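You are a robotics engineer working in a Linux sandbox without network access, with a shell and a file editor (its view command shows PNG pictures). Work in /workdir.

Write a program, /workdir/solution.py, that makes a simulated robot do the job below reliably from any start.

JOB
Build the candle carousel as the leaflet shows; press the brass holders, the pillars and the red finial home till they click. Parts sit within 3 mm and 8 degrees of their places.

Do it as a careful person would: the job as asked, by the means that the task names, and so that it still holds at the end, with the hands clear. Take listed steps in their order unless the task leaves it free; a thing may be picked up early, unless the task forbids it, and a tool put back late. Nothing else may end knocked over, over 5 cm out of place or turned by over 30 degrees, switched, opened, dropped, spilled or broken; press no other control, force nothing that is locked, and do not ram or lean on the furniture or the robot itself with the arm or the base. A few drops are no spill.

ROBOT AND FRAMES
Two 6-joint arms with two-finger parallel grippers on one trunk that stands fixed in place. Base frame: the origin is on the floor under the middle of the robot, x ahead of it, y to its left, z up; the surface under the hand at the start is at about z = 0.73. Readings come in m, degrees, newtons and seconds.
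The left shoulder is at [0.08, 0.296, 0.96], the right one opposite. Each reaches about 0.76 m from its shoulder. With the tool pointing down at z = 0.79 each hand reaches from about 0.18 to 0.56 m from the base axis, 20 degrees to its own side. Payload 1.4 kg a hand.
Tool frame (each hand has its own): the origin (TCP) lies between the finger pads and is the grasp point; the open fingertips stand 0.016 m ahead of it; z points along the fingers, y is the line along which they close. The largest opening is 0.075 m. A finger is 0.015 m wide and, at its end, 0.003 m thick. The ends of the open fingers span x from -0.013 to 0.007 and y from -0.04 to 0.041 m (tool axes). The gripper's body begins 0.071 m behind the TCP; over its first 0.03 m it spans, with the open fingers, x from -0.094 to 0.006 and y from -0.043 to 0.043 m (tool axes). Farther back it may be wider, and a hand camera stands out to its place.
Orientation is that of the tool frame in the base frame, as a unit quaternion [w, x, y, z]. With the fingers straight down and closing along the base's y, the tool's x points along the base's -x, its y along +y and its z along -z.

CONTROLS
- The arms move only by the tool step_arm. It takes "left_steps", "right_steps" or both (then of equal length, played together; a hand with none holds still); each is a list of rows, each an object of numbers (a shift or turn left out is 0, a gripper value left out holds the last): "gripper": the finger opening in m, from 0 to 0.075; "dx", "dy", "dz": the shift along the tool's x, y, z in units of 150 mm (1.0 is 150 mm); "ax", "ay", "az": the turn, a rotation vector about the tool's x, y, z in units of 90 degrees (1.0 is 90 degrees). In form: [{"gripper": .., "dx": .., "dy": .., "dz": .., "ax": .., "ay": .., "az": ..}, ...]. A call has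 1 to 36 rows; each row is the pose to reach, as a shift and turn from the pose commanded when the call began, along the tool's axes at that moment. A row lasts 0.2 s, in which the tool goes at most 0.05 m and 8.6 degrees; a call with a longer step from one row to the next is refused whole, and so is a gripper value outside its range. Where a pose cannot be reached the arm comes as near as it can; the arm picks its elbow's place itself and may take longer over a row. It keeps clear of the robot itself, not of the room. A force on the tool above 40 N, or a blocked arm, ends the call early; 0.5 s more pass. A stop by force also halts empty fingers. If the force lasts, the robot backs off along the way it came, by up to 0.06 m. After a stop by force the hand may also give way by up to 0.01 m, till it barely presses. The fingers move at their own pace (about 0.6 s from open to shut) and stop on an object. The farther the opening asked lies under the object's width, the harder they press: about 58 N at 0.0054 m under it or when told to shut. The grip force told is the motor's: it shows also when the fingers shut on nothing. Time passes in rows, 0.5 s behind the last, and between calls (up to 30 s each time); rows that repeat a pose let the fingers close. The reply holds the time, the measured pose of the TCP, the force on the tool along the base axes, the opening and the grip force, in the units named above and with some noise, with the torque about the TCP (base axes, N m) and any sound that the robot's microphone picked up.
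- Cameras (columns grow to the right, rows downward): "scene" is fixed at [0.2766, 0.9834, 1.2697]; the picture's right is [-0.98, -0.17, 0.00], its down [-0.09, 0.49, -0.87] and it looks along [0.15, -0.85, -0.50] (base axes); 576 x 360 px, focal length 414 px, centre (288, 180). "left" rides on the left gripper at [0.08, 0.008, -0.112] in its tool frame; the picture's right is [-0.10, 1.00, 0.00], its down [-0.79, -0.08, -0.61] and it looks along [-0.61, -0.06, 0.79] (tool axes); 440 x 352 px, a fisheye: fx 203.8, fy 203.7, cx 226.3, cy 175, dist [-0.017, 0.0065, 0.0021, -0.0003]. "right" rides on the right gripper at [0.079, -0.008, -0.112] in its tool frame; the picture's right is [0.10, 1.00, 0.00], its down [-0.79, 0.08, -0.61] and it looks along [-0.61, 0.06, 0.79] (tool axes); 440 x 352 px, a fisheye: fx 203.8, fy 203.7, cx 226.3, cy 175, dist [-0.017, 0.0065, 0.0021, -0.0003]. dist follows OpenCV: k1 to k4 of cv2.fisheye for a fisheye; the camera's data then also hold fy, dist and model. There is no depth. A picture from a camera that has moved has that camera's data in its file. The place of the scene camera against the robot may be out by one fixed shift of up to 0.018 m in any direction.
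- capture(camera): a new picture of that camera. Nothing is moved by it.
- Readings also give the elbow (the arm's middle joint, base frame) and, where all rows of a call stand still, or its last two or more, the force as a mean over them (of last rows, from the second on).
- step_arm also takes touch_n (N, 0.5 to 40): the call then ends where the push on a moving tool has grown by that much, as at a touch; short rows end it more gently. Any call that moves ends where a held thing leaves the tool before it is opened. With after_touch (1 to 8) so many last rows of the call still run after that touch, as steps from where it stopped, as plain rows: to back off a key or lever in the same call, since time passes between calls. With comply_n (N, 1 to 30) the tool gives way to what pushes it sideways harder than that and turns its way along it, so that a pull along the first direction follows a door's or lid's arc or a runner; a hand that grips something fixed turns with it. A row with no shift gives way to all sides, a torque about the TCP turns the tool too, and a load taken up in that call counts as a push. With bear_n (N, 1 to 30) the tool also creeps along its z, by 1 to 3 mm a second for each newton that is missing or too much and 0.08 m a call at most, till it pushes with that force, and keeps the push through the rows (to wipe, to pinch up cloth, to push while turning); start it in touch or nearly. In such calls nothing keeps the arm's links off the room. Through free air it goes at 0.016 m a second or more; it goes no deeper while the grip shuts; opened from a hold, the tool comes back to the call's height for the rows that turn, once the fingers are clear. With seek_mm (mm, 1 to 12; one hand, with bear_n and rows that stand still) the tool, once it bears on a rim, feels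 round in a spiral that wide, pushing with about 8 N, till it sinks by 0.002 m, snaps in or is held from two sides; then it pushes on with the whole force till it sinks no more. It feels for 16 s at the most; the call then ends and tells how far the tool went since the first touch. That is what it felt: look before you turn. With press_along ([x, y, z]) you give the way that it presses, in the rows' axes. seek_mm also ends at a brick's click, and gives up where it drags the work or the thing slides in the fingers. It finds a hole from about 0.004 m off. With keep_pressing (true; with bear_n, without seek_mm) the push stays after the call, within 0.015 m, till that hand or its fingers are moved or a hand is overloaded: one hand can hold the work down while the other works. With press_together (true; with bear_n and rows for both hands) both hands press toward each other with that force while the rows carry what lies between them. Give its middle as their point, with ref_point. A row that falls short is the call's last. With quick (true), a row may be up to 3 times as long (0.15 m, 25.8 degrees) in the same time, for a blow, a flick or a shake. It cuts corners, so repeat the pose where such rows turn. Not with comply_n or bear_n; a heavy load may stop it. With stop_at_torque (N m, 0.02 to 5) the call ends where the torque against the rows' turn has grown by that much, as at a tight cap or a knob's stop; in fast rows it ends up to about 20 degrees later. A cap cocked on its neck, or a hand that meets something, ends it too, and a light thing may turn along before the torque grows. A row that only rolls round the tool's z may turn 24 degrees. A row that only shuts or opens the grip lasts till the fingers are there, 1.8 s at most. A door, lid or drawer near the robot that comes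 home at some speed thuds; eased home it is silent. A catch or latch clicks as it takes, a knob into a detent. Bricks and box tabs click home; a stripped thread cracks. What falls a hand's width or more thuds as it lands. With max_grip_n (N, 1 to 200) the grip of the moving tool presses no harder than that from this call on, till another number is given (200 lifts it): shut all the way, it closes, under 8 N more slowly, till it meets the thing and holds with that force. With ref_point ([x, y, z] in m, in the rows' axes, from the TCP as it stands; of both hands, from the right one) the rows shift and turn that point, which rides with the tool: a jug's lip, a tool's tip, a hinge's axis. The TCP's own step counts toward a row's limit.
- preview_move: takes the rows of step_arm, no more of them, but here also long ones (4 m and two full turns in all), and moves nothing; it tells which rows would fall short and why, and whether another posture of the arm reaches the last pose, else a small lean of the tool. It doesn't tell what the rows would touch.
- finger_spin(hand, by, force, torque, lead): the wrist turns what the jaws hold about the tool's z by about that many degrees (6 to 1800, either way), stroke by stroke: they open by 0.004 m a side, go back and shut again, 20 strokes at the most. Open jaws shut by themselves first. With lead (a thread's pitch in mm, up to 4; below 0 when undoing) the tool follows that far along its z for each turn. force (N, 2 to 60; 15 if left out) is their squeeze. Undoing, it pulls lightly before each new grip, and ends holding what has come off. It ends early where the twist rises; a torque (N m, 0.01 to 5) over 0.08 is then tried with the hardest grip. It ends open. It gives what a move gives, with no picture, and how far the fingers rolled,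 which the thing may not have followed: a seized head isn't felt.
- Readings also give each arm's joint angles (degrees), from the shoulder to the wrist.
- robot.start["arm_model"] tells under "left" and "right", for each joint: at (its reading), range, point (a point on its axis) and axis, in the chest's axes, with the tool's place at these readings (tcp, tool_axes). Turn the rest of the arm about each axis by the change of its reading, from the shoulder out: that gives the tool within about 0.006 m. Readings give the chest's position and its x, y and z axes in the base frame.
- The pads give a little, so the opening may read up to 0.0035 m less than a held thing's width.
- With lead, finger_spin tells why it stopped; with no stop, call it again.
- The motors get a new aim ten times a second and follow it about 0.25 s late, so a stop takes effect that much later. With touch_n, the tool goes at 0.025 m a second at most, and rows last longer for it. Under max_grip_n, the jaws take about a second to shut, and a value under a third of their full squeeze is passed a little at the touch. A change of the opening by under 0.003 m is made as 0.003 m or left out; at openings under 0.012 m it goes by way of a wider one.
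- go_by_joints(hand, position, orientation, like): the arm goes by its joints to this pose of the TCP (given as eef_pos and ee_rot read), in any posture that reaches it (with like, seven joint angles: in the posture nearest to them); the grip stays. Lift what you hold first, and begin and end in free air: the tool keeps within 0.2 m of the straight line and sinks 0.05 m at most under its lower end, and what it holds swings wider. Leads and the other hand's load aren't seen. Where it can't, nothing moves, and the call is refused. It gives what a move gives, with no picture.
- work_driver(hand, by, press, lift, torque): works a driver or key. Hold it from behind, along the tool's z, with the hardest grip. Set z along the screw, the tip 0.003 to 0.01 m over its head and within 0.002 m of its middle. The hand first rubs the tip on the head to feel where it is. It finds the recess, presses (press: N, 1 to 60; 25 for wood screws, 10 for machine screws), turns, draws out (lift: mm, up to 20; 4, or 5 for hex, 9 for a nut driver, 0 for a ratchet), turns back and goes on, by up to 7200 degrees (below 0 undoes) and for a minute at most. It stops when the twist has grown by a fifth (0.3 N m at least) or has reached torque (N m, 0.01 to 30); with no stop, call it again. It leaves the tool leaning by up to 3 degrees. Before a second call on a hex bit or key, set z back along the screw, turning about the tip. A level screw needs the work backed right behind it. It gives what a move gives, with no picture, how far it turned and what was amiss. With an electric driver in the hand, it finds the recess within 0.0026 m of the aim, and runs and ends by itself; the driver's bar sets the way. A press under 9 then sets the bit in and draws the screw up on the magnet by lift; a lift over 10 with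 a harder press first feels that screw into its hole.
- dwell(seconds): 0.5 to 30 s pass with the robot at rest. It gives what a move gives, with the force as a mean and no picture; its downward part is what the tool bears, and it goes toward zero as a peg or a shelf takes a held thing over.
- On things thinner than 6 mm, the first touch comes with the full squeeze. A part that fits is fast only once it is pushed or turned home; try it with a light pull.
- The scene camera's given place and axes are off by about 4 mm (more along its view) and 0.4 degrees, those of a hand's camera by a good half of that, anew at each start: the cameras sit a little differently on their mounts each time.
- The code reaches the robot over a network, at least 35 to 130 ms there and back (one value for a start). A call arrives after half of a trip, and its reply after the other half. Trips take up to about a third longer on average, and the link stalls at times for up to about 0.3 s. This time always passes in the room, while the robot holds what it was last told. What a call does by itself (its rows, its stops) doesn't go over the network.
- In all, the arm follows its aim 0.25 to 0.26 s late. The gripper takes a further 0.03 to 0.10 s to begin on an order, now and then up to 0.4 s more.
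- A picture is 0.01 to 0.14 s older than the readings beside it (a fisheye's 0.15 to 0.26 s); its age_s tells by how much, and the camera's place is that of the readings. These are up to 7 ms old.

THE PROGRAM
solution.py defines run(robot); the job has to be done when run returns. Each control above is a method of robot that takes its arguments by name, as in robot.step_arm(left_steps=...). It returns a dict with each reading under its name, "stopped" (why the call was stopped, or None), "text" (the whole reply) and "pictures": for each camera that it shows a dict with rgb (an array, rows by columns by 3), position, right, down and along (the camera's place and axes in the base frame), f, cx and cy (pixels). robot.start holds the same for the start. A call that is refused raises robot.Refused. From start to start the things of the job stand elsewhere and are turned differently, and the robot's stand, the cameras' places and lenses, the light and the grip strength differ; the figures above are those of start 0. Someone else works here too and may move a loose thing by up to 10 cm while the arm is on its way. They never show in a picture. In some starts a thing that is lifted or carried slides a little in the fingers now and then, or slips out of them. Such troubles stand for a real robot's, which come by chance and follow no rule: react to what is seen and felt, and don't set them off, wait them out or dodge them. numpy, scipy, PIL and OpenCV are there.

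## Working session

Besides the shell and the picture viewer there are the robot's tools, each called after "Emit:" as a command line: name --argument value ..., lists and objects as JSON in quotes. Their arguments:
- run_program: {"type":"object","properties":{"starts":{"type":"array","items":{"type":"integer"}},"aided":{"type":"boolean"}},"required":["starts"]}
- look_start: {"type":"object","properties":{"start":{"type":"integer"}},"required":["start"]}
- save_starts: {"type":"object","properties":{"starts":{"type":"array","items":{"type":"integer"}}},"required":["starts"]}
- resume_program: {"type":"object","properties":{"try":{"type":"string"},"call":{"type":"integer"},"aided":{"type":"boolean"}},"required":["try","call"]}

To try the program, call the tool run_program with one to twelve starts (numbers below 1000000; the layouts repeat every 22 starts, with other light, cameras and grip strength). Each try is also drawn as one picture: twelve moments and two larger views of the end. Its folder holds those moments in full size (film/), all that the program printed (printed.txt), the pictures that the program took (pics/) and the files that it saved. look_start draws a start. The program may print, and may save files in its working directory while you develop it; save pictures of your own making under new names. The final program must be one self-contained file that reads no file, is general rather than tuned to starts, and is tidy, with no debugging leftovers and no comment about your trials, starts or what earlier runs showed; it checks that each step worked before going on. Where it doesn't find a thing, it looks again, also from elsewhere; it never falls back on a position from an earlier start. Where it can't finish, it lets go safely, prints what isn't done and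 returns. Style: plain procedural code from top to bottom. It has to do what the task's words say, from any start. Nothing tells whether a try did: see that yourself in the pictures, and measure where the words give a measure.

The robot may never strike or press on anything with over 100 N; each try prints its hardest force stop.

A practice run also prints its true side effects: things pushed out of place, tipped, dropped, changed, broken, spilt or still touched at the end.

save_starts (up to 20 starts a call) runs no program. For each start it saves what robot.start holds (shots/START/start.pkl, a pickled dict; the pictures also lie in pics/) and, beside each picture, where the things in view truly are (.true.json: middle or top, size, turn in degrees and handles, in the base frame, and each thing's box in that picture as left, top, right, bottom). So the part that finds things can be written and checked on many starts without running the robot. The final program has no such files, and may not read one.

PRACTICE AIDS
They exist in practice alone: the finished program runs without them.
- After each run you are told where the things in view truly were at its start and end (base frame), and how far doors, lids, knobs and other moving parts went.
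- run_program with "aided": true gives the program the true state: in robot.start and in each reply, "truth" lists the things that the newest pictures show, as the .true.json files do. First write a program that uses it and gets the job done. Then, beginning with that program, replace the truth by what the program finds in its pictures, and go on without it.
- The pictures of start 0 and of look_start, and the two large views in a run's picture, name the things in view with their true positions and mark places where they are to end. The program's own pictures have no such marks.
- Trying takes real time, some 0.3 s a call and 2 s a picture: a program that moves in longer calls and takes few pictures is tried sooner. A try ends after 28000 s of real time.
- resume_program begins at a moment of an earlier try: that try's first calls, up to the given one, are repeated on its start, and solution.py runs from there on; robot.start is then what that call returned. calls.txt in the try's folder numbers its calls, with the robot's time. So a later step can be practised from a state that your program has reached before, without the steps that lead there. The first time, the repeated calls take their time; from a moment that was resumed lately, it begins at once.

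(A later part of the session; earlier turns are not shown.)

```bash
cd /workdir && cat src/30_vision.py src/40_space.py
```

```text
# ---------------------------------------------------------------- cameras

VISIBLE = ('seen', 'thin', 'backdrop')


def project(view, X, T=None):
    T = view['T'] if T is None else T
    Y = (X - T[:3, 3]) @ T[:3, :3]
    r = np.hypot(Y[..., 0], Y[..., 1]) + 1e-12
    t = np.arctan2(r, Y[..., 2])
    return Y[..., :2] * (t * np.polyval(view['lens'], t * t) / r)[..., None] * view['f'] + view['centre']


def rays(view, uv):
    xy = (np.asarray(uv, float) - view['centre']) / view['f']
    t = d = norm(xy) + 1e-12
    for _ in range(5):
        t = d / np.polyval(view['lens'], t * t)
    return np.concatenate([xy * (np.sin(t) / d)[..., None], np.cos(t)[..., None]], -1) @ view['T'][:3, :3].T


def lookup(image, uv):
    flat = uv.reshape(len(uv), -1, 2).astype(np.float32)
    return cv2.remap(image, flat, None, cv2.INTER_LINEAR, borderMode=cv2.BORDER_REPLICATE).reshape(uv.shape[:-1] + image.shape[2:])


def develop(picture):
    """A view: the picture with its lens, its log colours and the mask of its usable pixels."""
    image = np.ascontiguousarray(picture['rgb'][..., :3]).astype(np.float32)
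    log = np.log(cv2.GaussianBlur(image, (0, 0), .6) + 10)
    y, x = np.mgrid[:image.shape[0], :image.shape[1]]
    mask = (np.hypot(x - picture['cx'], y - picture['cy']) < 206) & (x > 4) & (x < image.shape[1] - 5) & (y > 4) & (y < 223)
    return dict(image=image, colours=np.dstack([log[..., 0] - log[..., 1], log[..., 1] - log[..., 2], log.mean(2)]),
                mask=mask.astype(np.uint8), f=np.array([picture['f'], picture['fy']]), centre=np.array([picture['cx'], picture['cy']]),
                lens=np.r_[picture['dist'][::-1], 1])


def hide(view, X, border):
    """Takes the hull of the points X out of the view's mask."""
    X = X[(X - view['T'][:3, 3]) @ view['T'][:3, 2] > .005]
    if len(X):
        hull = cv2.convexHull(project(view, X).round().astype(np.int32))
        cv2.fillConvexPoly(view['mask'], hull, 0)
        cv2.polylines(view['mask'], [hull], True, 0, 2 * border - 1)


# ---------------------------------------------------------------- the model's edges in a picture

def hit(body, eye, D):
    """Distance along the unit rays D at which they enter the body."""
    T, t = body['T'], np.full(len(D), np.inf)
    m = apply(T, body['middle']) - eye
    near = np.nonzero(m @ m - np.maximum(D @ m, 0) ** 2 < body['reach'] ** 2)[0]
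    if not len(near):
        return t
    e, d = (eye - T[:3, 3]) @ T[:3, :3], D[near] @ T[:3, :3]
    with np.errstate(all='ignore'):
        if 'size' in body:
            t0, t1 = (body['middle'] - body['size'] / 2 - e) / d, (body['middle'] + body['size'] / 2 - e) / d
            enter = np.minimum(t0, t1).max(1)
            t[near] = np.where((enter < np.maximum(t0, t1).min(1)) & (enter > 0), enter, np.inf)
            return t
        if 'corners' in body:
            s, C = -e[2] / d[:, 2], body['corners']
            inward = np.cross(UP, np.roll(C, -1, 0) - C)
            t[near] = np.where((s > 0) & ((e + s[:, None] * d) @ inward.T > (C * inward).sum(1)).all(1), s, np.inf)
            return t
        r0, z0 = body['profile'][:-1].T
        dr, dz = np.diff(body['profile'], axis=0).T
        dx, dy, dw = d.T[:, :, None]
        flat = np.abs(dz) < 1e-6
        k = dr / np.where(flat, 1, dz)
        q = r0 + k * (e[2] - z0)
        A, B, C = dx * dx + dy * dy - (k * dw) ** 2, e[0] * dx + e[1] * dy - q * k * dw, e[0] ** 2 + e[1] ** 2 - q * q
        s = np.where(flat, (z0 - e[2]) / dw, (-B - np.sign(dz) * np.sqrt(B * B - A * C)) / A)
        f = np.where(flat, (np.hypot(e[0] + s * dx, e[1] + s * dy) - r0) / dr, (e[2] + s * dw - z0) / dz)
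        t[near] = np.where((f >= 0) & (f <= 1) & (s > 0), s, np.inf).min(1)
    return t


def cast(scene, eye, D):
    t = np.stack([hit(body, eye, D) for body in scene])
    return t.min(0), np.where(np.isfinite(t.min(0)), t.argmin(0), -1)


def edge_rows(X, tangent, outward, kind):
    return np.column_stack([X, np.broadcast_to(tangent, X.shape), np.broadcast_to(outward, X.shape), np.broadcast_to(kind, len(X))])


def fractions(length, step, least=1):
    n = max(least, int(length / step))
    return (np.arange(n)[:, None] + .5) / n


def ring(radius, step):
    a = 2 * np.pi * fractions(2 * np.pi * radius, step, 10)[:, 0]
    return np.stack([np.cos(a), np.sin(a), 0 * a], 1), np.stack([-np.sin(a), np.cos(a), 0 * a], 1)


def block_outline(body, e, step):
    rows, axis, half = [np.zeros((0, 10))], np.eye(3), body['size'] / 2
    for i, j, k in ((0, 1, 2), (1, 2, 0), (2, 0, 1)):
        for a, b in ((1, 1), (1, -1), (-1, 1), (-1, -1)):
            p = body['middle'] + a * half[j] * axis[j] + b * half[k] * axis[k]
            faces = int(a * (e - p)[j] > 0) + int(b * (e - p)[k] > 0)
            if faces:
                along = 2 * fractions(2 * half[i], step * (2 if half[i] > .15 else 1)) - 1
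                rows.append(edge_rows(p + along * half[i] * axis[i], axis[i], a * axis[j] + b * axis[k], faces - 1))
    return rows


def lathe_outline(body, e, step):
    rows, P = [np.zeros((0, 10))], body['profile']
    d = np.diff(P, axis=0)
    N = unit(np.stack([d[:, 1], -d[:, 0]], 1))
    for i, (r, z) in enumerate(P[:-1]):
        if i and r > 0:
            U, tangent = ring(r, step)
            sight = np.stack([U @ e - r, np.full(len(U), e[2] - z)], 1)
            before, after, m = sight @ N[i - 1] > 0, sight @ N[i] > 0, N[i - 1] + N[i]
            rim = (before != after) & (d[i - 1, 0] * d[i, 1] > d[i - 1, 1] * d[i, 0])
            keep = rim | (before & after & (N[i - 1] @ N[i] < .5))
            rows.append(edge_rows(r * U + z * UP, tangent, m[0] * U + m[1] * UP, 1 - rim)[keep])
        if N[i, 0] > 1e-3 and norm(d[i]) > step / 2:
            cosine = (r - N[i, 1] * (e[2] - z) / N[i, 0]) / (np.hypot(e[0], e[1]) + 1e-9)
            S = P[i] + fractions(norm(d[i]), step) * d[i]
            for side in (-1, 1) if abs(cosine) < 1 else ():
                a = np.arctan2(e[1], e[0]) + side * np.arccos(cosine)
                U = np.array([np.cos(a), np.sin(a), 0])
                rows.append(edge_rows(S[:, :1] * U + S[:, 1:] * UP, unit(d[i, 0] * U + d[i, 1] * UP), N[i, 0] * U + N[i, 1] * UP, 0))
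    return rows


def plate_outline(body, e, step):
    C = body['corners']
    return [edge_rows(a + d * fractions(norm(d), 2 * step), unit(d), np.cross(d, UP), 0) for a, d in zip(C[:-1], np.diff(C, axis=0))]


def outline(body, eye, step):
    """Rows of place, tangent, outward direction and kind (0 silhouette, 1 crease, 2 hole) along a body's edges."""
    T = body['T']
    e = (eye - T[:3, 3]) @ T[:3, :3]
    rows = (block_outline if 'size' in body else lathe_outline if 'profile' in body else plate_outline)(body, e, step)
    for x, y, z, r in body['holes']:
        if (e[2] > z) == (z > 0):
            U, tangent = ring(r, min(step, .002))
            rows.append(edge_rows(r * U + [x, y, z], tangent, U, 2))
    rows = np.vstack(rows)
    return np.column_stack([apply(T, rows[:, :3]), rows[:, 3:6] @ T[:3, :3].T, rows[:, 6:9] @ T[:3, :3].T, rows[:, 9]])


def edges(view, scene, chosen, pixels=3.):
    """The visible edge points of the chosen bodies, with the colour step expected across each."""
    eye, rows = view['T'][:3, 3], []
    for i in chosen:
        found = outline(scene[i], eye, pixels * max(norm(apply(scene[i]['T'], scene[i]['middle']) - eye), .1) / view['f'][0])
        rows.append(np.column_stack([found, np.full(len(found), i)]))
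    rows = np.vstack(rows)
    u, v = np.clip(project(view, rows[:, :3]).round().astype(int), 0, np.array(view['mask'].shape[::-1]) - 1).T
    rows = rows[view['mask'][v, u] > 0]
    X, kind, body = rows[:, :3], rows[:, 9], rows[:, 10].astype(int)
    side = unit(np.cross(X - eye, rows[:, 3:6]))
    side *= np.where((side * rows[:, 6:9]).sum(1) < 0, -1, 1)[:, None]
    t, behind = cast(scene, eye, unit(unit(X - eye) + side * (kind == 0)[:, None] * .3 / view['f'][0]))
    colours = np.array([COLOUR[b['colour']] for b in scene] + [COLOUR['room']], float)
    want = colours[behind] - colours[body]
    want[kind == 1], want[kind == 2] = 0, (0, 0, 2)
    keep = t > norm(X - eye) - .001
    return dict(X=X[keep], side=side[keep], want=want[keep], body=body[keep], kind=kind[keep])


def geometry(view, edge):
    """Each edge point's pixel, its normal in the picture, and the shift along that normal for a shift of the point."""
    X = edge['X']
    uv = project(view, X)
    J = (project(view, X[:, None] + 1e-5 * np.eye(3)) - uv[:, None]) / 1e-5
    normal = unit(np.einsum('ni,nij->nj', np.cross(edge['side'], unit(X - view['T'][:3, 3])), J)[:, ::-1] * [1, -1])
    gain = np.einsum('nij,nj->ni', J, normal)
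    sign = np.sign((gain * edge['side']).sum(1))[:, None]
    return uv, normal * sign, gain * sign


def likeness(step, want):
    """How much a colour step looks like the expected one, from 0 to 1."""
    want, step = want * [1, 1, .35], step * [1, 1, .5]
    size, plain = norm(want), .6 * norm(step)
    s = np.where(size > .2, np.maximum((step * want).sum(-1) / (size + 1e-6), .35 * plain), plain)
    return s * s / (s * s + .07 ** 2 + (.15 * size) ** 2)


def search(view, edge, sigma):
    """For each edge point: the offset in pixels of the picture's best edge along the normal, its quality, and the gain."""
    if not len(edge['X']):
        return np.zeros(0), np.zeros(0), np.zeros((0, 3))
    uv, normal, gain = geometry(view, edge)
    n = 2 * int(np.ceil(2.5 * sigma) + 3)
    d = np.arange(-n, n + 1) / 2
    P, beside = uv[:, None] + d[:, None] * normal[:, None], .8 * (normal[:, ::-1] * [1, -1])[:, None]
    F = (lookup(view['colours'], P + beside) + lookup(view['colours'], P - beside)) / 2
    C = lookup(view['image'], P + beside) + lookup(view['image'], P - beside) + lookup(view['image'], P)
    G = norm(C[:, 4:] - C[:, :-4] + C[:, 3:-1] - C[:, 1:-3])
    peak = np.pad((G[:, 1:-1] >= G[:, :-2]) & (G[:, 1:-1] > G[:, 2:]), ((0, 0), (1, 1)))
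    quality = likeness(F[:, 4:] - F[:, :-4], edge['want'][:, None]) * peak * (lookup(view['mask'], P[:, 2:-2]) > 0)
    k = np.clip((quality * np.exp(-.5 * (d[2:-2] / sigma) ** 2)).argmax(1), 1, len(d) - 6)
    i = np.arange(len(k))
    a, b, c = G[i, k - 1], G[i, k], G[i, k + 1]
    return d[k + 2] + .5 * np.clip(.5 * (a - c) / (a - 2 * b + c - 1e-6), -.5, .5), quality[i, k], gain


def twist(gain, X, T):
    return np.hstack([gain, np.cross(X - T[:3, 3], gain)])


def solve(J, d, quality, sigma, prior, offset):
    """The robust step x that explains the edge offsets d = J x, and its covariance; the estimate is `offset` from its prior."""
    x = np.zeros(len(prior))
    for _ in range(4):
        w = quality / (1 + ((d - J @ x) / (.4 * sigma)) ** 2) / sigma ** 2
        cov = np.linalg.inv(J.T @ (w[:, None] * J) + prior)
        x = cov @ (J.T @ (w * d) - prior @ offset)
    return x, cov


def scatter(pairs, cov, pivot=None):
    """Tries many moves drawn from cov, of the camera or else of the edges about a pivot; returns the best."""
    cases, root = [], np.linalg.cholesky(cov)
    for view, edge in pairs:
        use = RNG.permutation(np.nonzero(norm(edge['want'] * [1, 1, .35]) > .2)[0])[:300]
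        if len(use):
            uv, normal, _ = geometry(view, edge)
            X, T = edge['X'][use], view['T'] if pivot is None else pivot
            flow = np.stack([project(view, X + 1e-5 * (x[:3] + np.cross(x[3:], X - T[:3, 3]))) - uv[use] for x in np.eye(6)]) / 1e-5
            cases.append((view, uv[use], normal[use], edge['want'][use], root.T @ flow.reshape(6, -1) * (-1 if pivot is None else 1)))
    z = np.vstack([np.zeros(6), RNG.standard_normal((2000, 6))])
    for gap, shrink in ((4, .35), (3, .18), (2, .08), (1.5, 0)) if cases else ():
        scores = []
        for view, uv, normal, want, flow in cases:
            F, P = cv2.GaussianBlur(view['colours'], (0, 0), gap / 2), uv + (z @ flow).reshape(len(z), -1, 2)
            scores.append(np.where(lookup(view['mask'], P) > 0, likeness(lookup(F, P + gap * normal) - lookup(F, P - gap * normal), want), .3))
        best = z[np.argsort(.002 * (z * z).sum(1) - np.hstack(scores).mean(1))[:16]]
        z = np.vstack([best, np.repeat(best, 25, 0) + shrink * RNG.standard_normal((400, 6))])
    return root @ z[0]


def locate(view, cov, base_cov):
    """Refines the camera's pose against the kit and what is built, and with it the pose of the loose base."""
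    start, base = view['T'], where('base')
    prior = np.linalg.inv(np.block([[cov, np.zeros((6, 6))], [np.zeros((6, 6)), base_cov]]))
    scene = bodies(VISIBLE)
    chosen = [i for i, b in enumerate(scene) if b['role'] != 'backdrop' and 'kit' in b['names']]
    if np.trace(cov[3:, 3:]) > np.radians(.5) ** 2:
        view['T'] = moved(start, scatter([(view, edges(view, scene, chosen, 4))], 2 * cov))
    for sigma in (3, 1.5, 1):
        edge = edges(view, scene, chosen)
        d, quality, gain = search(view, edge, sigma)
        on_base = np.array(['base' in b['names'] for b in scene])[edge['body'], None]
        J = np.hstack([-twist(gain, edge['X'], view['T']), twist(gain, edge['X'], where('base')) * on_base])
        x, left = solve(J, d, quality, sigma, prior, np.r_[change(start, view['T']), change(base, where('base'))])
        view['T'] = moved(view['T'], x[:6])
        put('base', moved(where('base'), x[6:]))
        scene = bodies(VISIBLE)
    view['cov'], view['fit'] = left[:6, :6], np.sum(quality * (np.abs(d - J @ x) < 1)) / (len(d) + 20)


def fit(name, views, cov, wide=False):
    """Refines a thing's pose, believed to within cov; returns the share of its edges that were found, and the covariance left."""
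    start, prior = where(name), np.linalg.inv(cov)
    for sigma in (None, 2.5, 1.5, 1, 1)[0 if wide else 1:]:
        scene, T = bodies(VISIBLE), where(name)
        chosen = [i for i, b in enumerate(scene) if b['names'][0] == name]
        pairs = [(view, edges(view, scene, chosen, 2)) for view in views]
        if sigma is None:
            put(name, moved(T, scatter(pairs, cov, T)))
            continue
        d, quality, gain = [np.concatenate(a) for a in zip(*[search(view, edge, sigma) for view, edge in pairs])]
        X, kind = [np.concatenate([edge[key] for _, edge in pairs]) for key in ('X', 'kind')]
        J, quality = twist(gain, X, T), quality * np.where(kind == 1, .3, 1)
        x, left = solve(J, d, quality, sigma, prior, change(start, T))
        put(name, moved(T, x))
    return np.sum((quality * (np.abs(d - J @ x) < 1))[kind != 1]) / (np.sum(kind != 1) + 3), left


# ---------------------------------------------------------------- room to move

# height along the tool, x of the finger's far edge and its thickness (mm)
FINGER = [(14.5, -6, 3), (10, -10.5, 4.5), (4, -14, 6), (-3, -19.5, 7.2), (-11, -25, 9.4), (-20, -31, 12), (-31, -41, 16), (-45, -55, 20), (-59, -94, 24)]
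WRIST = np.array([(x, y, -81, 12) for x in (-84, -62, -42, -22, 0) for y in (-34, -12, 12, 34)] + [(-44, 0, z, 33) for z in (-110, -135, -160, -185)]
                 + [(-88, 0, -166, 35), (89, 0, -124, 26)] + [(x, 0, -126, 11) for x in (-5, 10, 25, 40, 55)]) / 1000
TRUNK = [block('room', (400, 850, 76), (-45, 0, 775)), lathe('room', disc(50, 0, 700), (0, 0, 850))]
TRUNK += [lathe('room', disc(40, 0, 130), (60, y, 850)) for y in (-300, 300)]


def hand_balls(opening):
    """Rows of x, y, z, radius that fill the hand, in the tool's frame."""
    finger = [(x, side * (opening * 500 + thick / 2), z, thick / 2) for z, far, thick in FINGER for side in (-1, 1)
              for x in np.linspace(far + thick / 2, 7 - thick / 2, 4 + (z < -50))]
    return np.vstack([np.array(finger) / 1000, WRIST])


def load_balls(kind):
    """Balls that fill a part, in its own frame."""
    balls = []
    for body in SHAPES[kind]:
        if 'size' in body:
            balls += [(0, y, .005, .012) for y in np.linspace(-.07, .07, 9)]
        for r, low, high in body.get('solids', ()):
            if r > .016:
                t = (high - low) / 2
                balls += [(x, y, low + t, t) for x, y, _ in ring(r - t, .015)[0] * (r - t)]
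            else:
                balls += [(0, 0, z, r) for z in low + (high - low) * fractions(high - low, max(r, .008))[:, 0]]
    return np.array(balls)


def arm_balls(hand, Q, balls):
    """The centres and radii of the balls of hand and arm at the joint angles Q."""
    frames = chain(hand, Q)
    joints = [T[..., None, :3, 3] for T in frames]
    links = [joints[a] + (joints[a + 1] - joints[a]) * np.linspace(start, 1, n)[:, None] for a, start, n in ((1, .4, 4), (2, .15, 7))]
    centres = np.concatenate([apply(frames[-1], balls[:, :3])] + links, -2)
    return centres, np.r_[balls[:, 3], np.full(11, .04)]


def distance(body, X):
    Y = (X - body['T'][:3, 3]) @ body['T'][:3, :3]
    if 'size' in body:
        d = np.abs(Y - body['middle']) - body['size'] / 2
        return norm(np.maximum(d, 0)) + np.minimum(d.max(-1), 0)
    r, low, high = np.array(body['solids']).T
    a, b = np.hypot(Y[:, 0], Y[:, 1])[:, None] - r, np.abs(Y[:, 2:] - (low + high) / 2) - (high - low) / 2
    return (np.hypot(np.maximum(a, 0), np.maximum(b, 0)) + np.minimum(np.maximum(a, b), 0)).min(1)


def room(hand, Q, balls, scene, allowance=0., cap=.05):
    """The least gap, up to cap, between arm and scene at each of the joint angles Q; balls far from the fingertips count as larger."""
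    X, radius = arm_balls(hand, Q, balls)
    radius = radius + allowance * np.r_[np.clip(norm(balls[:, :3]) / .1 - .2, 0, 1), np.ones(11)]
    n, gap = len(radius), np.full(X.shape[0] * X.shape[1], cap)
    X, radius = X.reshape(-1, 3), np.tile(radius, len(Q))
    squares = (X * X).sum(1)
    for body in scene:
        middle = apply(body['T'], body['middle'])
        near = np.nonzero(squares - 2 * X @ middle + middle @ middle < (body['reach'] + radius + cap) ** 2)[0]
        if len(near):
            gap[near] = np.minimum(gap[near], distance(body, X[near]) - radius[near])
    return gap.reshape(-1, n).min(1)


def obstacles(hand, without=(), other_arm=True):
    """All that this hand may run into."""
    scene = bodies(('seen', 'backdrop', 'solid'), (hand,) + tuple(without))
    scene += [dict(body, T=pose(ARM[hand]['error'][6:9]) @ body['T']) for body in TRUNK]
    if other_arm:
        other = OTHER[hand]
        X, radius = arm_balls(other, ARM[other]['true'], hand_balls(ARM[other]['opening']))
        for x, r in zip(X, radius):
            if r > .03 or r == .026:
                scene.append(dict(lathe('room', disc(1000 * r + 10, -1000 * r - 10, 1000 * r + 10)), T=pose(x)))
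        wide = ARM[other]['opening'] * 1000
        scene.append(dict(block('room', (120, max(wide + 66, 100), 60)), T=where(other) @ pose((-.043, 0, -.1))))
        scene.append(dict(block('room', (62, wide + 44, 60)), T=where(other) @ pose((-.019, 0, -.04))))
        scene.append(dict(block('room', (110, 36, 36)), T=where(other) @ pose((.03, 0, -.144))))
    return scene


def own_balls(hand):
    """The balls of the hand as it is, with what it carries."""
    balls = [hand_balls(ARM[hand]['opening'])]
    for name, thing in WORLD.items():
        if thing['parent'] == hand:
            load = load_balls(thing['kind'])
            balls.append(np.column_stack([apply(thing['T'], load[:, :3]), load[:, 3]]))
    return np.vstack(balls)


def travel(a, b):
    """Roughly how far the hand goes between two sets of joint angles."""
    return norm((a - b) * [.5, .5, .4, .25, .18, .12])


def between(a, b, step):
    return np.linspace(a, b, int(np.ceil(travel(a, b) / step)) + 1)[1:] if travel(a, b) > 1e-9 else b[None]


def route(hand, goal, margin=.025):
    """Waypoints of a free path from the arm's place to the joint angles `goal`, or None."""
    start, balls, scene = ARM[hand]['true'], own_balls(hand), obstacles(hand)
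    ends = room(hand, np.array([start, goal]), balls, scene)
    if ends[1] < .004:
        return None

    def free(a, b):
        Q = between(a, b, .012)
        need = np.minimum(ends[0] - .003 + .2 * travel(Q, start), ends[1] - .003 + .2 * travel(Q, goal))
        good = room(hand, Q, balls, scene) >= np.minimum(need, margin)
        return Q[:len(Q) if good.all() else good.argmin()], good.all()

    if free(start, goal)[1]:
        return [goal]
    trees = [[[start]], [[goal]]]
    for attempt in range(200):
        target = start + (goal - start) * RNG.random() + RNG.standard_normal(6) * min(.15 + .01 * attempt, .7) - [0, .3, .1, 0, 0, 0]
        target, tips = np.clip(target, LOW, HIGH), {}
        for side in (attempt % 2, 1 - attempt % 2):
            branch = min(trees[side], key=lambda path: travel(path[-1], target))
            Q, reached = free(branch[-1], target)
            if not len(Q):
                break
            target, tips[side] = Q[-1], branch + [Q[-1]]
            trees[side].append(tips[side])
        if len(tips) == 2 and reached:
            path, short = tips[0] + tips[1][-2::-1], [start]
            while len(path) > 1:
                path = path[next(i for i in range(len(path) - 1, 0, -1) if i == 1 or free(path[0], path[i])[1]):]
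                short.append(path[0])
            return short[1:]
    return None
```

```bash
cd /workdir && cat src/50_arm.py src/60_watch.py src/70_find.py; cat build.py
```

```text
# ---------------------------------------------------------------- what the arms read, and where they truly are

WIDE = .075
BACKLASH = np.radians([.35, 0, 0, 0, 0, 0])
DRIFT = spread(1.1, .25)
STIFFNESS = np.array([80, 80, 80, 10, 10, 10])
MOUNT = {'left': pose((.0795, .0077, -.1121), turn(np.radians([-28.45, -31.36, 91.76]))),
         'right': pose((.0795, -.0077, -.1121), turn(np.radians([-30.58, -27.72, 81.08])))}
# the outline of a fingertip as its camera sees it (mm, y from the finger's inner face)
TIP = np.array([(-31.1, 0, -21.4), (-21.1, 0, -5.4), (-14.2, 0, 3.7), (-8.2, .4, 13.7), (4.8, .8, 18.6), (4.8, 3.8, 16.7),
                (4.8, 5.4, 7.7), (4.8, 7.2, -3.3), (4.8, 11.2, -17.3)]) / 1000


def read_joints(reply, hand):
    """The joint readings, sharpened by the finer reading of the tool's pose."""
    a, s = np.radians(reply[hand + '_joint angles']), -SIDE[hand]
    q = np.array([s * a[0], a[1], a[3], a[4], s * (a[5] - np.pi / 2), s * a[6]])
    read = pose(reply[hand + '_eef_pos'] + ARM[hand]['error'][6:9], Rotation.from_quat(np.roll(reply[hand + '_ee_rot'], -1)).as_matrix())
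    weight = np.repeat([1e4, 1.2e3], 3)
    J = np.vstack([jacobian(hand, q, read[:3, 3]) * weight[:, None], np.eye(6) / 6e-4])
    return q + np.linalg.lstsq(J, np.r_[change(forward(hand, q), read) * weight, np.zeros(6)], rcond=None)[0]


def wake(robot):
    """An arm's error has 20 terms: 6 joint offsets, the shoulder's shift (3) and lean (2), 3 for sag and 6 local ones."""
    WORLD.clear()
    for hand in SIDE:
        sizes = np.r_[np.radians([2, 1.2, 1.2, 2.5, 2.5, 2.5]), .014, .014, .005, .008, .008, .04, .03, .1, np.sqrt(np.diag(DRIFT))]
        arm = ARM[hand] = dict(error=np.zeros(20), cov=np.diag(sizes ** 2), slack=np.zeros(6), mount=MOUNT[hand], mount_cov=spread(2.5, .001),
                               lag=np.radians([.35, 1.4, 1, 1.2, .7, .5]), sag=np.zeros(6), kick=np.radians([1.05, 2.8, 2, 2.05, 1.6, 1.2]), still=True)
        arm['q'] = arm['aim'] = read_joints(robot.start, hand)
    note(robot.start)


def error_gain(hand, q, point):
    """How the pose of a point that rides on the tool depends on the terms of the arm's error."""
    T, J, eye = forward(hand, q), jacobian(hand, q, point), np.eye(3)
    sag = J * jacobian(hand, q, apply(T, (-.03, 0, -.12)))[2]
    lean = np.vstack([np.cross(eye, point - shoulder(hand)).T, eye])
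    local = np.vstack([np.cross(eye, point - T[:3, 3]).T, eye])
    return np.hstack([J, np.eye(6, 3), lean[:, :2], sag[:, 1:4], np.eye(6, 3), local])


def reckon(hand):
    arm = ARM[hand]
    q = arm['q'] + arm['slack'] + arm['error'][:6]
    T = forward(hand, q)
    arm['T'] = moved(T, error_gain(hand, q, T[:3, 3])[:, 9:] @ arm['error'][9:])
    arm['true'] = inverse(hand, arm['T'])


def note(reply):
    """Takes in a reply. What is known of an arm's local error fades as the arm moves on."""
    for hand, arm in ARM.items():
        q = read_joints(reply, hand)
        keep = np.exp(-max(travel(q, arm['q']) - .0005, 0) / .2)
        fade = np.r_[np.ones(14), np.full(6, keep)]
        arm['error'], arm['cov'] = arm['error'] * fade, arm['cov'] * np.outer(fade, fade)
        arm['cov'][14:, 14:] += (1 - keep ** 2) * DRIFT
        arm['slack'] = np.clip(arm['slack'] - (q - arm['q']), -BACKLASH / 2, BACKLASH / 2)
        arm.update(q=q, opening=reply[hand + '_opening'], force=np.array(reply[hand + '_wrist_force']))
        reckon(hand)
    return reply


def learn(hand, H, expected, view):
    """Updates the arm's error from a camera pose that was expected and then measured."""
    arm = ARM[hand]
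    S = H @ arm['cov'] @ H.T
    gain = arm['cov'] @ H.T @ np.linalg.inv(S)
    arm['error'] = arm['error'] + gain @ change(expected, view['T'])
    arm['cov'] = arm['cov'] - gain @ (S - view['cov']) @ gain.T
    reckon(hand)
    arm['error'][14:] += change(where(hand), view['T'] @ inv(arm['mount']))
    reckon(hand)


def calibrate(hand, view):
    """Finds the camera's place on its hand from the outline of the empty fingers."""
    arm, rows = ARM[hand], []
    for side in (-1, 1):
        P = (TIP + [0, arm['opening'] / 2, 0]) * [1, side, 1]
        rows += [np.r_[a + f * (b - a), (a - b) * side] for a, b in zip(P[:-1], P[1:]) for f in (.125, .375, .625, .875)]
    X, tangent = np.split(np.array(rows), 2, 1)
    bare = dict(view, T=arm['mount'])
    for sigma in (4, 2, 1):
        edge = dict(X=X, side=unit(np.cross(X - bare['T'][:3, 3], tangent)), want=np.tile([0, 0, 1.2], (len(X), 1)))
        d, quality, gain = search(bare, edge, sigma)
        x, cov = solve(-twist(gain, X, bare['T']), d, quality, sigma, np.linalg.inv(arm['mount_cov']), change(arm['mount'], bare['T']))
        bare['T'] = moved(bare['T'], x)
    arm['mount'], arm['mount_cov'] = bare['T'], cov + spread(.4, .001)


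def hide_hand(view, hand, border):
    T, half = where(hand), ARM[hand]['opening'] / 2
    for side in (-1, 1):
        levels = [[(x, side * (half + y / 1000), z / 1000) for x in (far / 1000, .007) for y in (0, thick)] for z, far, thick in [(16, -4, 3)] + FINGER + [(-75, -94, 26)]]
        for a, b in zip(levels[:-1], levels[1:]):
            hide(view, apply(T, a + b), border)


def hide_arm(view, hand):
    X, radius = arm_balls(hand, ARM[hand]['true'], WRIST)
    for x, r in zip(X, radius):
        across = np.linalg.svd((x - view['T'][:3, 3])[None])[2][1:]
        if norm(x - view['T'][:3, 3]) > 1.5 * r:
            hide(view, x + (r + .004) * ring(1, 1)[0][:, :2] @ across, 2)


def shoot(robot, hand, bare=False):
    """A picture from where the hand is believed to be, with both hands masked out."""
    if not ARM[hand]['still'] or not ARM[OTHER[hand]]['still']:
        note(robot.dwell(seconds=.5))
        for arm in ARM.values():
            arm['still'] = True
    view = develop(robot.capture(camera=hand)['pictures'][hand])
    if bare:
        calibrate(hand, view)
    view['T'] = where(hand) @ ARM[hand]['mount']
    hide_hand(view, hand, 2)
    hide_hand(view, OTHER[hand], 1)
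    hide_arm(view, OTHER[hand])
    return view


def place_view(hand, view, touched=False):
    """Locates a view's camera against the kit; this also corrects the arm's error. After a touch, arm and base may have given way."""
    arm, expected = ARM[hand], view['T']
    H = error_gain(hand, arm['true'], expected[:3, 3])
    arm['cov'][14:, 14:] += spread(2, .5) if touched else spread(.3, .08)
    locate(view, H @ arm['cov'] @ H.T, spread((2, 2, .01), (.01, .01, 1)) if touched else spread((.1, .1, .01), (.01, .01, .05)))
    if view['fit'] > .25:
        learn(hand, H, expected, view)
    else:
        view['T'] = expected
    return view


def look(robot, hand, bare=False, touched=False):
    return place_view(hand, shoot(robot, hand, bare), touched)


# ---------------------------------------------------------------- moving

def command(robot, hand, Q, opening=None, **options):
    """Sends rows of motor aims; returns the last reply."""
    arm = ARM[hand]
    for first in range(0, len(Q), 36):
        aims = np.asarray(Q[first:first + 36])
        steps = inv(forward(hand, arm['aim'])) @ forward(hand, aims)
        values = np.hstack([steps[:, :3, 3] / .15, rotvec(steps[:, :3, :3]) / (np.pi / 2)])
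        rows = [dict(zip(('dx', 'dy', 'dz', 'ax', 'ay', 'az'), row), **({} if opening is None else {'gripper': opening})) for row in values.tolist()]
        reply = note(robot.step_arm(**{hand + '_steps': rows}, **(options or {'quick': True})))
        arm['aim'], arm['still'] = aims[-1], False
        if reply['stopped']:
            break
    return reply


def drive(robot, hand, Q, opening=None):
    """Follows true joint angles row by row. Each aim leads by the joint's friction, which is learned on the way."""
    arm = ARM[hand]
    Q = np.asarray(Q) - (arm['true'] - arm['q'] - arm['slack'])
    steps = np.diff(np.vstack([arm['q'] + arm['slack'], Q]), axis=0)
    way = np.clip(steps / np.radians(.08), -1, 1)
    Q = Q + way * BACKLASH / 2
    reply = command(robot, hand, Q + way * arm['lag'] + arm['sag'], opening)
    if not reply['stopped']:
        short = np.clip(Q[-1] - arm['q'], -.015, .015) * (np.abs(way[-2:].sum(0)) == 2)
        arm['lag'] = np.clip(arm['lag'] + .2 * short * way[-1], 0, .06)
        arm['sag'] = arm['sag'] + .2 * short
    return reply


def ease(Q, step=.035):
    """Rows along the waypoints Q that start and end gently."""
    s = np.r_[0, np.cumsum(np.maximum(travel(Q[1:], Q[:-1]), np.abs(np.diff(Q, axis=0)).sum(1) * .12) + 1e-9)]
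    f = np.linspace(0, 1, int(np.ceil(1.4 * s[-1] / step)) + 3)[1:]
    f = f - .8 * np.sin(2 * np.pi * f) / (2 * np.pi)
    return np.stack([np.interp(f * s[-1], s, column) for column in Q.T], 1)


def go(robot, hand, T, opening=None):
    """Takes the hand to a pose along a free path; tells whether there was one."""
    goal = inverse(hand, T)
    path = route(hand, goal) if leeway(goal) > -1 else None
    return path is not None and not drive(robot, hand, ease(np.array([ARM[hand]['true']] + path)), opening)['stopped']


def straight(hand, T0, T1, n):
    x = change(T0, T1)
    return inverse(hand, np.array([moved(T0, f * x) for f in np.linspace(0, 1, n + 1)[1:]]))


def glide(robot, hand, T, step=.008, opening=None):
    """Moves the hand along a straight line."""
    Q = straight(hand, where(hand), T, 10)
    return drive(robot, hand, ease(np.vstack([ARM[hand]['true'], Q]), step), opening)


def grip(robot, hand, opening):
    arm = ARM[hand]
    return command(robot, hand, [arm['q'] + arm['sag']] * 5, opening)


def nudge(robot, hand, dq, load=np.zeros(6)):
    """A small step of some joints. A short pulse frees a joint from its friction for a moment; its size is learned."""
    arm, gain = ARM[hand], np.array([.5, .5, .5, .38, .32, .5])
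    q, way = arm['q'], np.sign(dq)
    dq = dq + (arm['slack'] + way * BACKLASH / 2) * np.abs(way)
    small = np.abs(dq) < np.radians([.7, .5, .5, .9, .7, .7])
    rest, lead = q + arm['sag'] + load, dq + way * arm['lag']
    pulse = np.where(small, way * arm['kick'] + dq / gain, lead + .5 * way * arm['lag'])
    reply = command(robot, hand, [rest, rest + pulse, rest + np.where(small, dq, lead)])
    short = (q + dq - arm['q']) * way * small
    arm['kick'] = arm['kick'] + np.clip(.5 * short / gain + np.radians(.15) * (short > .8 * np.abs(dq)), -.008, .008)
    return reply


def settle(robot, hand, point, target, tolerance, tries=6):
    """Nudges a point of the tool to a target until it is within the tolerance along x, y and z; tells whether it is."""
    for attempt in range(tries + 1):
        at = apply(where(hand), point)
        miss = (target - at) / tolerance
        if norm(miss) < 1 or attempt == tries:
            return norm(miss) < 1
        J, options = jacobian(hand, ARM[hand]['true'], at), []
        J = np.vstack([J[:3] / np.reshape(tolerance, (-1, 1)), J[3:] / np.radians(3)])
        for joints in ([3], [4], [0], [3, 4], [0, 3], [1, 3, 4], [0, 1, 3], [2, 4], [1, 2, 4], [0, 1, 2]):
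            dq = np.zeros(6)
            dq[joints] = np.linalg.lstsq(J[:, joints], np.r_[miss, 0, 0, 0], rcond=None)[0]
            doubt = (np.radians([.05, .15, .15, .05, .04, .05]) + .15 * np.abs(dq)) * (dq != 0)
            options.append((norm(J @ dq - np.r_[miss, 0, 0, 0]) ** 2 + .5 * np.sum((J * doubt) ** 2), dq))
        nudge(robot, hand, min(options, key=lambda option: option[0])[1])


# ---------------------------------------------------------------- choosing where to look from

def vantages(hand, X, near, far, across=None, n=1500):
    """Tool poses, best first, from which this hand's camera sees the points X; if given, square to the direction `across`."""
    target, mount = X.mean(0), ARM[hand]['mount']
    azimuth, rise, reach = RNG.uniform(-180, 180, n), np.radians(RNG.uniform(12, 65, n)), RNG.uniform(near, far, n)
    azimuth = bearing(hand, target) + azimuth * .7
    sight = np.stack([np.cos(np.radians(azimuth)) * np.cos(rise), np.sin(np.radians(azimuth)) * np.cos(rise), -np.sin(rise)], 1)
    eye = target - sight * reach[:, None]
    T = pointing(np.zeros(3), azimuth + RNG.uniform(-45, 45, n), 90 - np.degrees(rise) - RNG.uniform(-5, 30, n))
    T[:, :3, 3] = eye - T[:, :3, :3] @ mount[:3, 3]
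    seen = unit(apply(inv(T @ mount), X))
    Q = inverse(hand, T)
    good = (leeway(Q) > 4) & ((seen[..., 1] < -.2) & (seen[..., 2] > .66)).all(1)
    T, Q, eye, sight, reach = T[good], Q[good], eye[good], sight[good], reach[good]
    if not len(T):
        return T
    gap = room(hand, Q, own_balls(hand), obstacles(hand))
    balls, radius = arm_balls(OTHER[hand], ARM[OTHER[hand]]['true'], hand_balls(ARM[OTHER[hand]]['opening']))
    scene, shown = bodies(('seen', 'solid')), np.zeros(len(T))
    for x in X:
        D = unit(eye - x)
        blocked = ((balls - x) @ D.T > 0) & (norm(balls - x)[:, None] ** 2 - ((balls - x) @ D.T) ** 2 < (radius[:, None] + .002) ** 2)
        shown += ~blocked.any(0) & (cast([b for b in scene if distance(b, x[None])[0] > .001], x, D)[0] > reach)
    score = shown / len(X) * near / reach * np.minimum(gap / .03, 1) - .1 * travel(Q, ARM[hand]['true'])
    if across is not None:
        score *= norm(np.cross(sight, across)) ** 2
    order = np.argsort(-score)
    return T[order[gap[order] > .018]]


def watch(robot, hand, X, near=.13, far=.28, across=None):
    """Takes the hand to a place from which its camera sees the points X."""
    return any(go(robot, hand, T) for T in vantages(hand, X, near, far, across)[:4])


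# ---------------------------------------------------------------- finding the kit

def in_kit(x, y, z=0):
    return where('kit') @ pose(np.array([x, y, z]) / 1000)


def lay_out(T):
    """Enters the kit as it is packed."""
    WORLD.clear()
    add('kit', T)
    add('base', T, 'kit')
    add('crossbar', in_kit(118, -240, 12.5), 'kit')
    for i in range(4):
        add(f'candle {i}', in_kit(-145, -170 - 60 * i), 'kit')
    for i in range(2):
        add(f'pillar {i}', in_kit(25, -165 - 65 * i, 3), 'kit')


def guess_kit(view):
    """Where the grey mat with the brown base on it matches a plan view of the picture best."""
    step, best = .005, (-2, None)
    x, y = np.meshgrid(np.arange(0, 1.1, step), np.arange(-.8, .9, step), indexing='ij')
    uv = project(view, np.dstack([x, y, 0 * x + MAT + .008]))
    seen = lookup(view['mask'], uv).astype(np.float32)
    warmth = np.minimum(lookup(view['colours'][..., :2].sum(2), uv), 1.2) * seen
    u, v = np.meshgrid(np.arange(-46, 47) * step, np.arange(-90, 91) * step, indexing='ij')
    for yaw in np.radians([0, -10, 10, -20, 20]):
        a, b = u * np.cos(yaw) + v * np.sin(yaw), v * np.cos(yaw) - u * np.sin(yaw)
        used = ((np.abs(a + .02) < .195) & (np.abs(b) < .43)).astype(np.float32)
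        warm = used * ((np.abs(a + .02) > .17) | (np.abs(b) > .4) | (np.hypot(a, b) < .108))
        n, k, w, wk, ww = [cv2.matchTemplate(image, kernel, cv2.TM_CCORR)
                           for image, kernel in ((seen, used), (seen, warm), (warmth, used), (warmth, warm), (warmth * warmth, used))]
        score = (n * wk - w * k) / np.sqrt(np.maximum((n * k - k * k) * (n * ww - w * w), 1e5)) * np.minimum(n / 5000, 1) - .4 * abs(yaw)
        i, j = np.unravel_index(score.argmax(), score.shape)
        best = max(best, (score[i, j], pose((x[i + 46, 0], y[0, j + 90], MAT)) @ spin(2, yaw)), key=lambda item: item[0])
    return best[1]


# bearing from the shoulder, distance, tilt and yaw of the poses that overlook the table (left arm; mirrored for the right)
OVERLOOKS = [(-35, .3, 12, -15), (-50, .23, 0, -10), (0, .38, 22, 0), (5, .19, 0, 0), (42, .28, 6, 10)]


def overlook(robot, hand, index):
    side, (toward, reach, tilt, yaw) = SIDE[hand], OVERLOOKS[index]
    point = SHOULDER[hand] + reach * turn(UP * np.radians(side * toward))[:, 0] + UP * (.05 if tilt > 10 else .025)
    return go(robot, hand, pointing(point, side * yaw, tilt), WIDE)


def find_kit(robot, hand):
    """Ties an arm to the kit, and enters the kit if it is not known yet; returns the view that did it, or None."""
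    for index in range(len(OVERLOOKS)):
        overlook(robot, hand, index)
        view = shoot(robot, hand, bare=True)
        expected, guess, known = view['T'], guess_kit(view), 'kit' in WORLD
        if not known:
            lay_out(guess)
        view['T'] = where('kit') @ inv(guess) @ expected
        for _ in range(2):
            locate(view, spread((12, 12, 7), 2.5), spread(.01, .01))
            if view['fit'] > .45:
                learn(hand, error_gain(hand, ARM[hand]['true'], expected[:3, 3]), expected, view)
                return view
        if not known:
            WORLD.clear()
    return None


import glob,sys
src=''.join(open(f).read() for f in sorted(glob.glob('/workdir/src/*.py')))
open('/workdir/lib.py','w').write(src)
extra=''.join(open(f).read() for f in sys.argv[1:])
open('/workdir/solution.py','w').write((src+extra).rstrip()+'\n')
```

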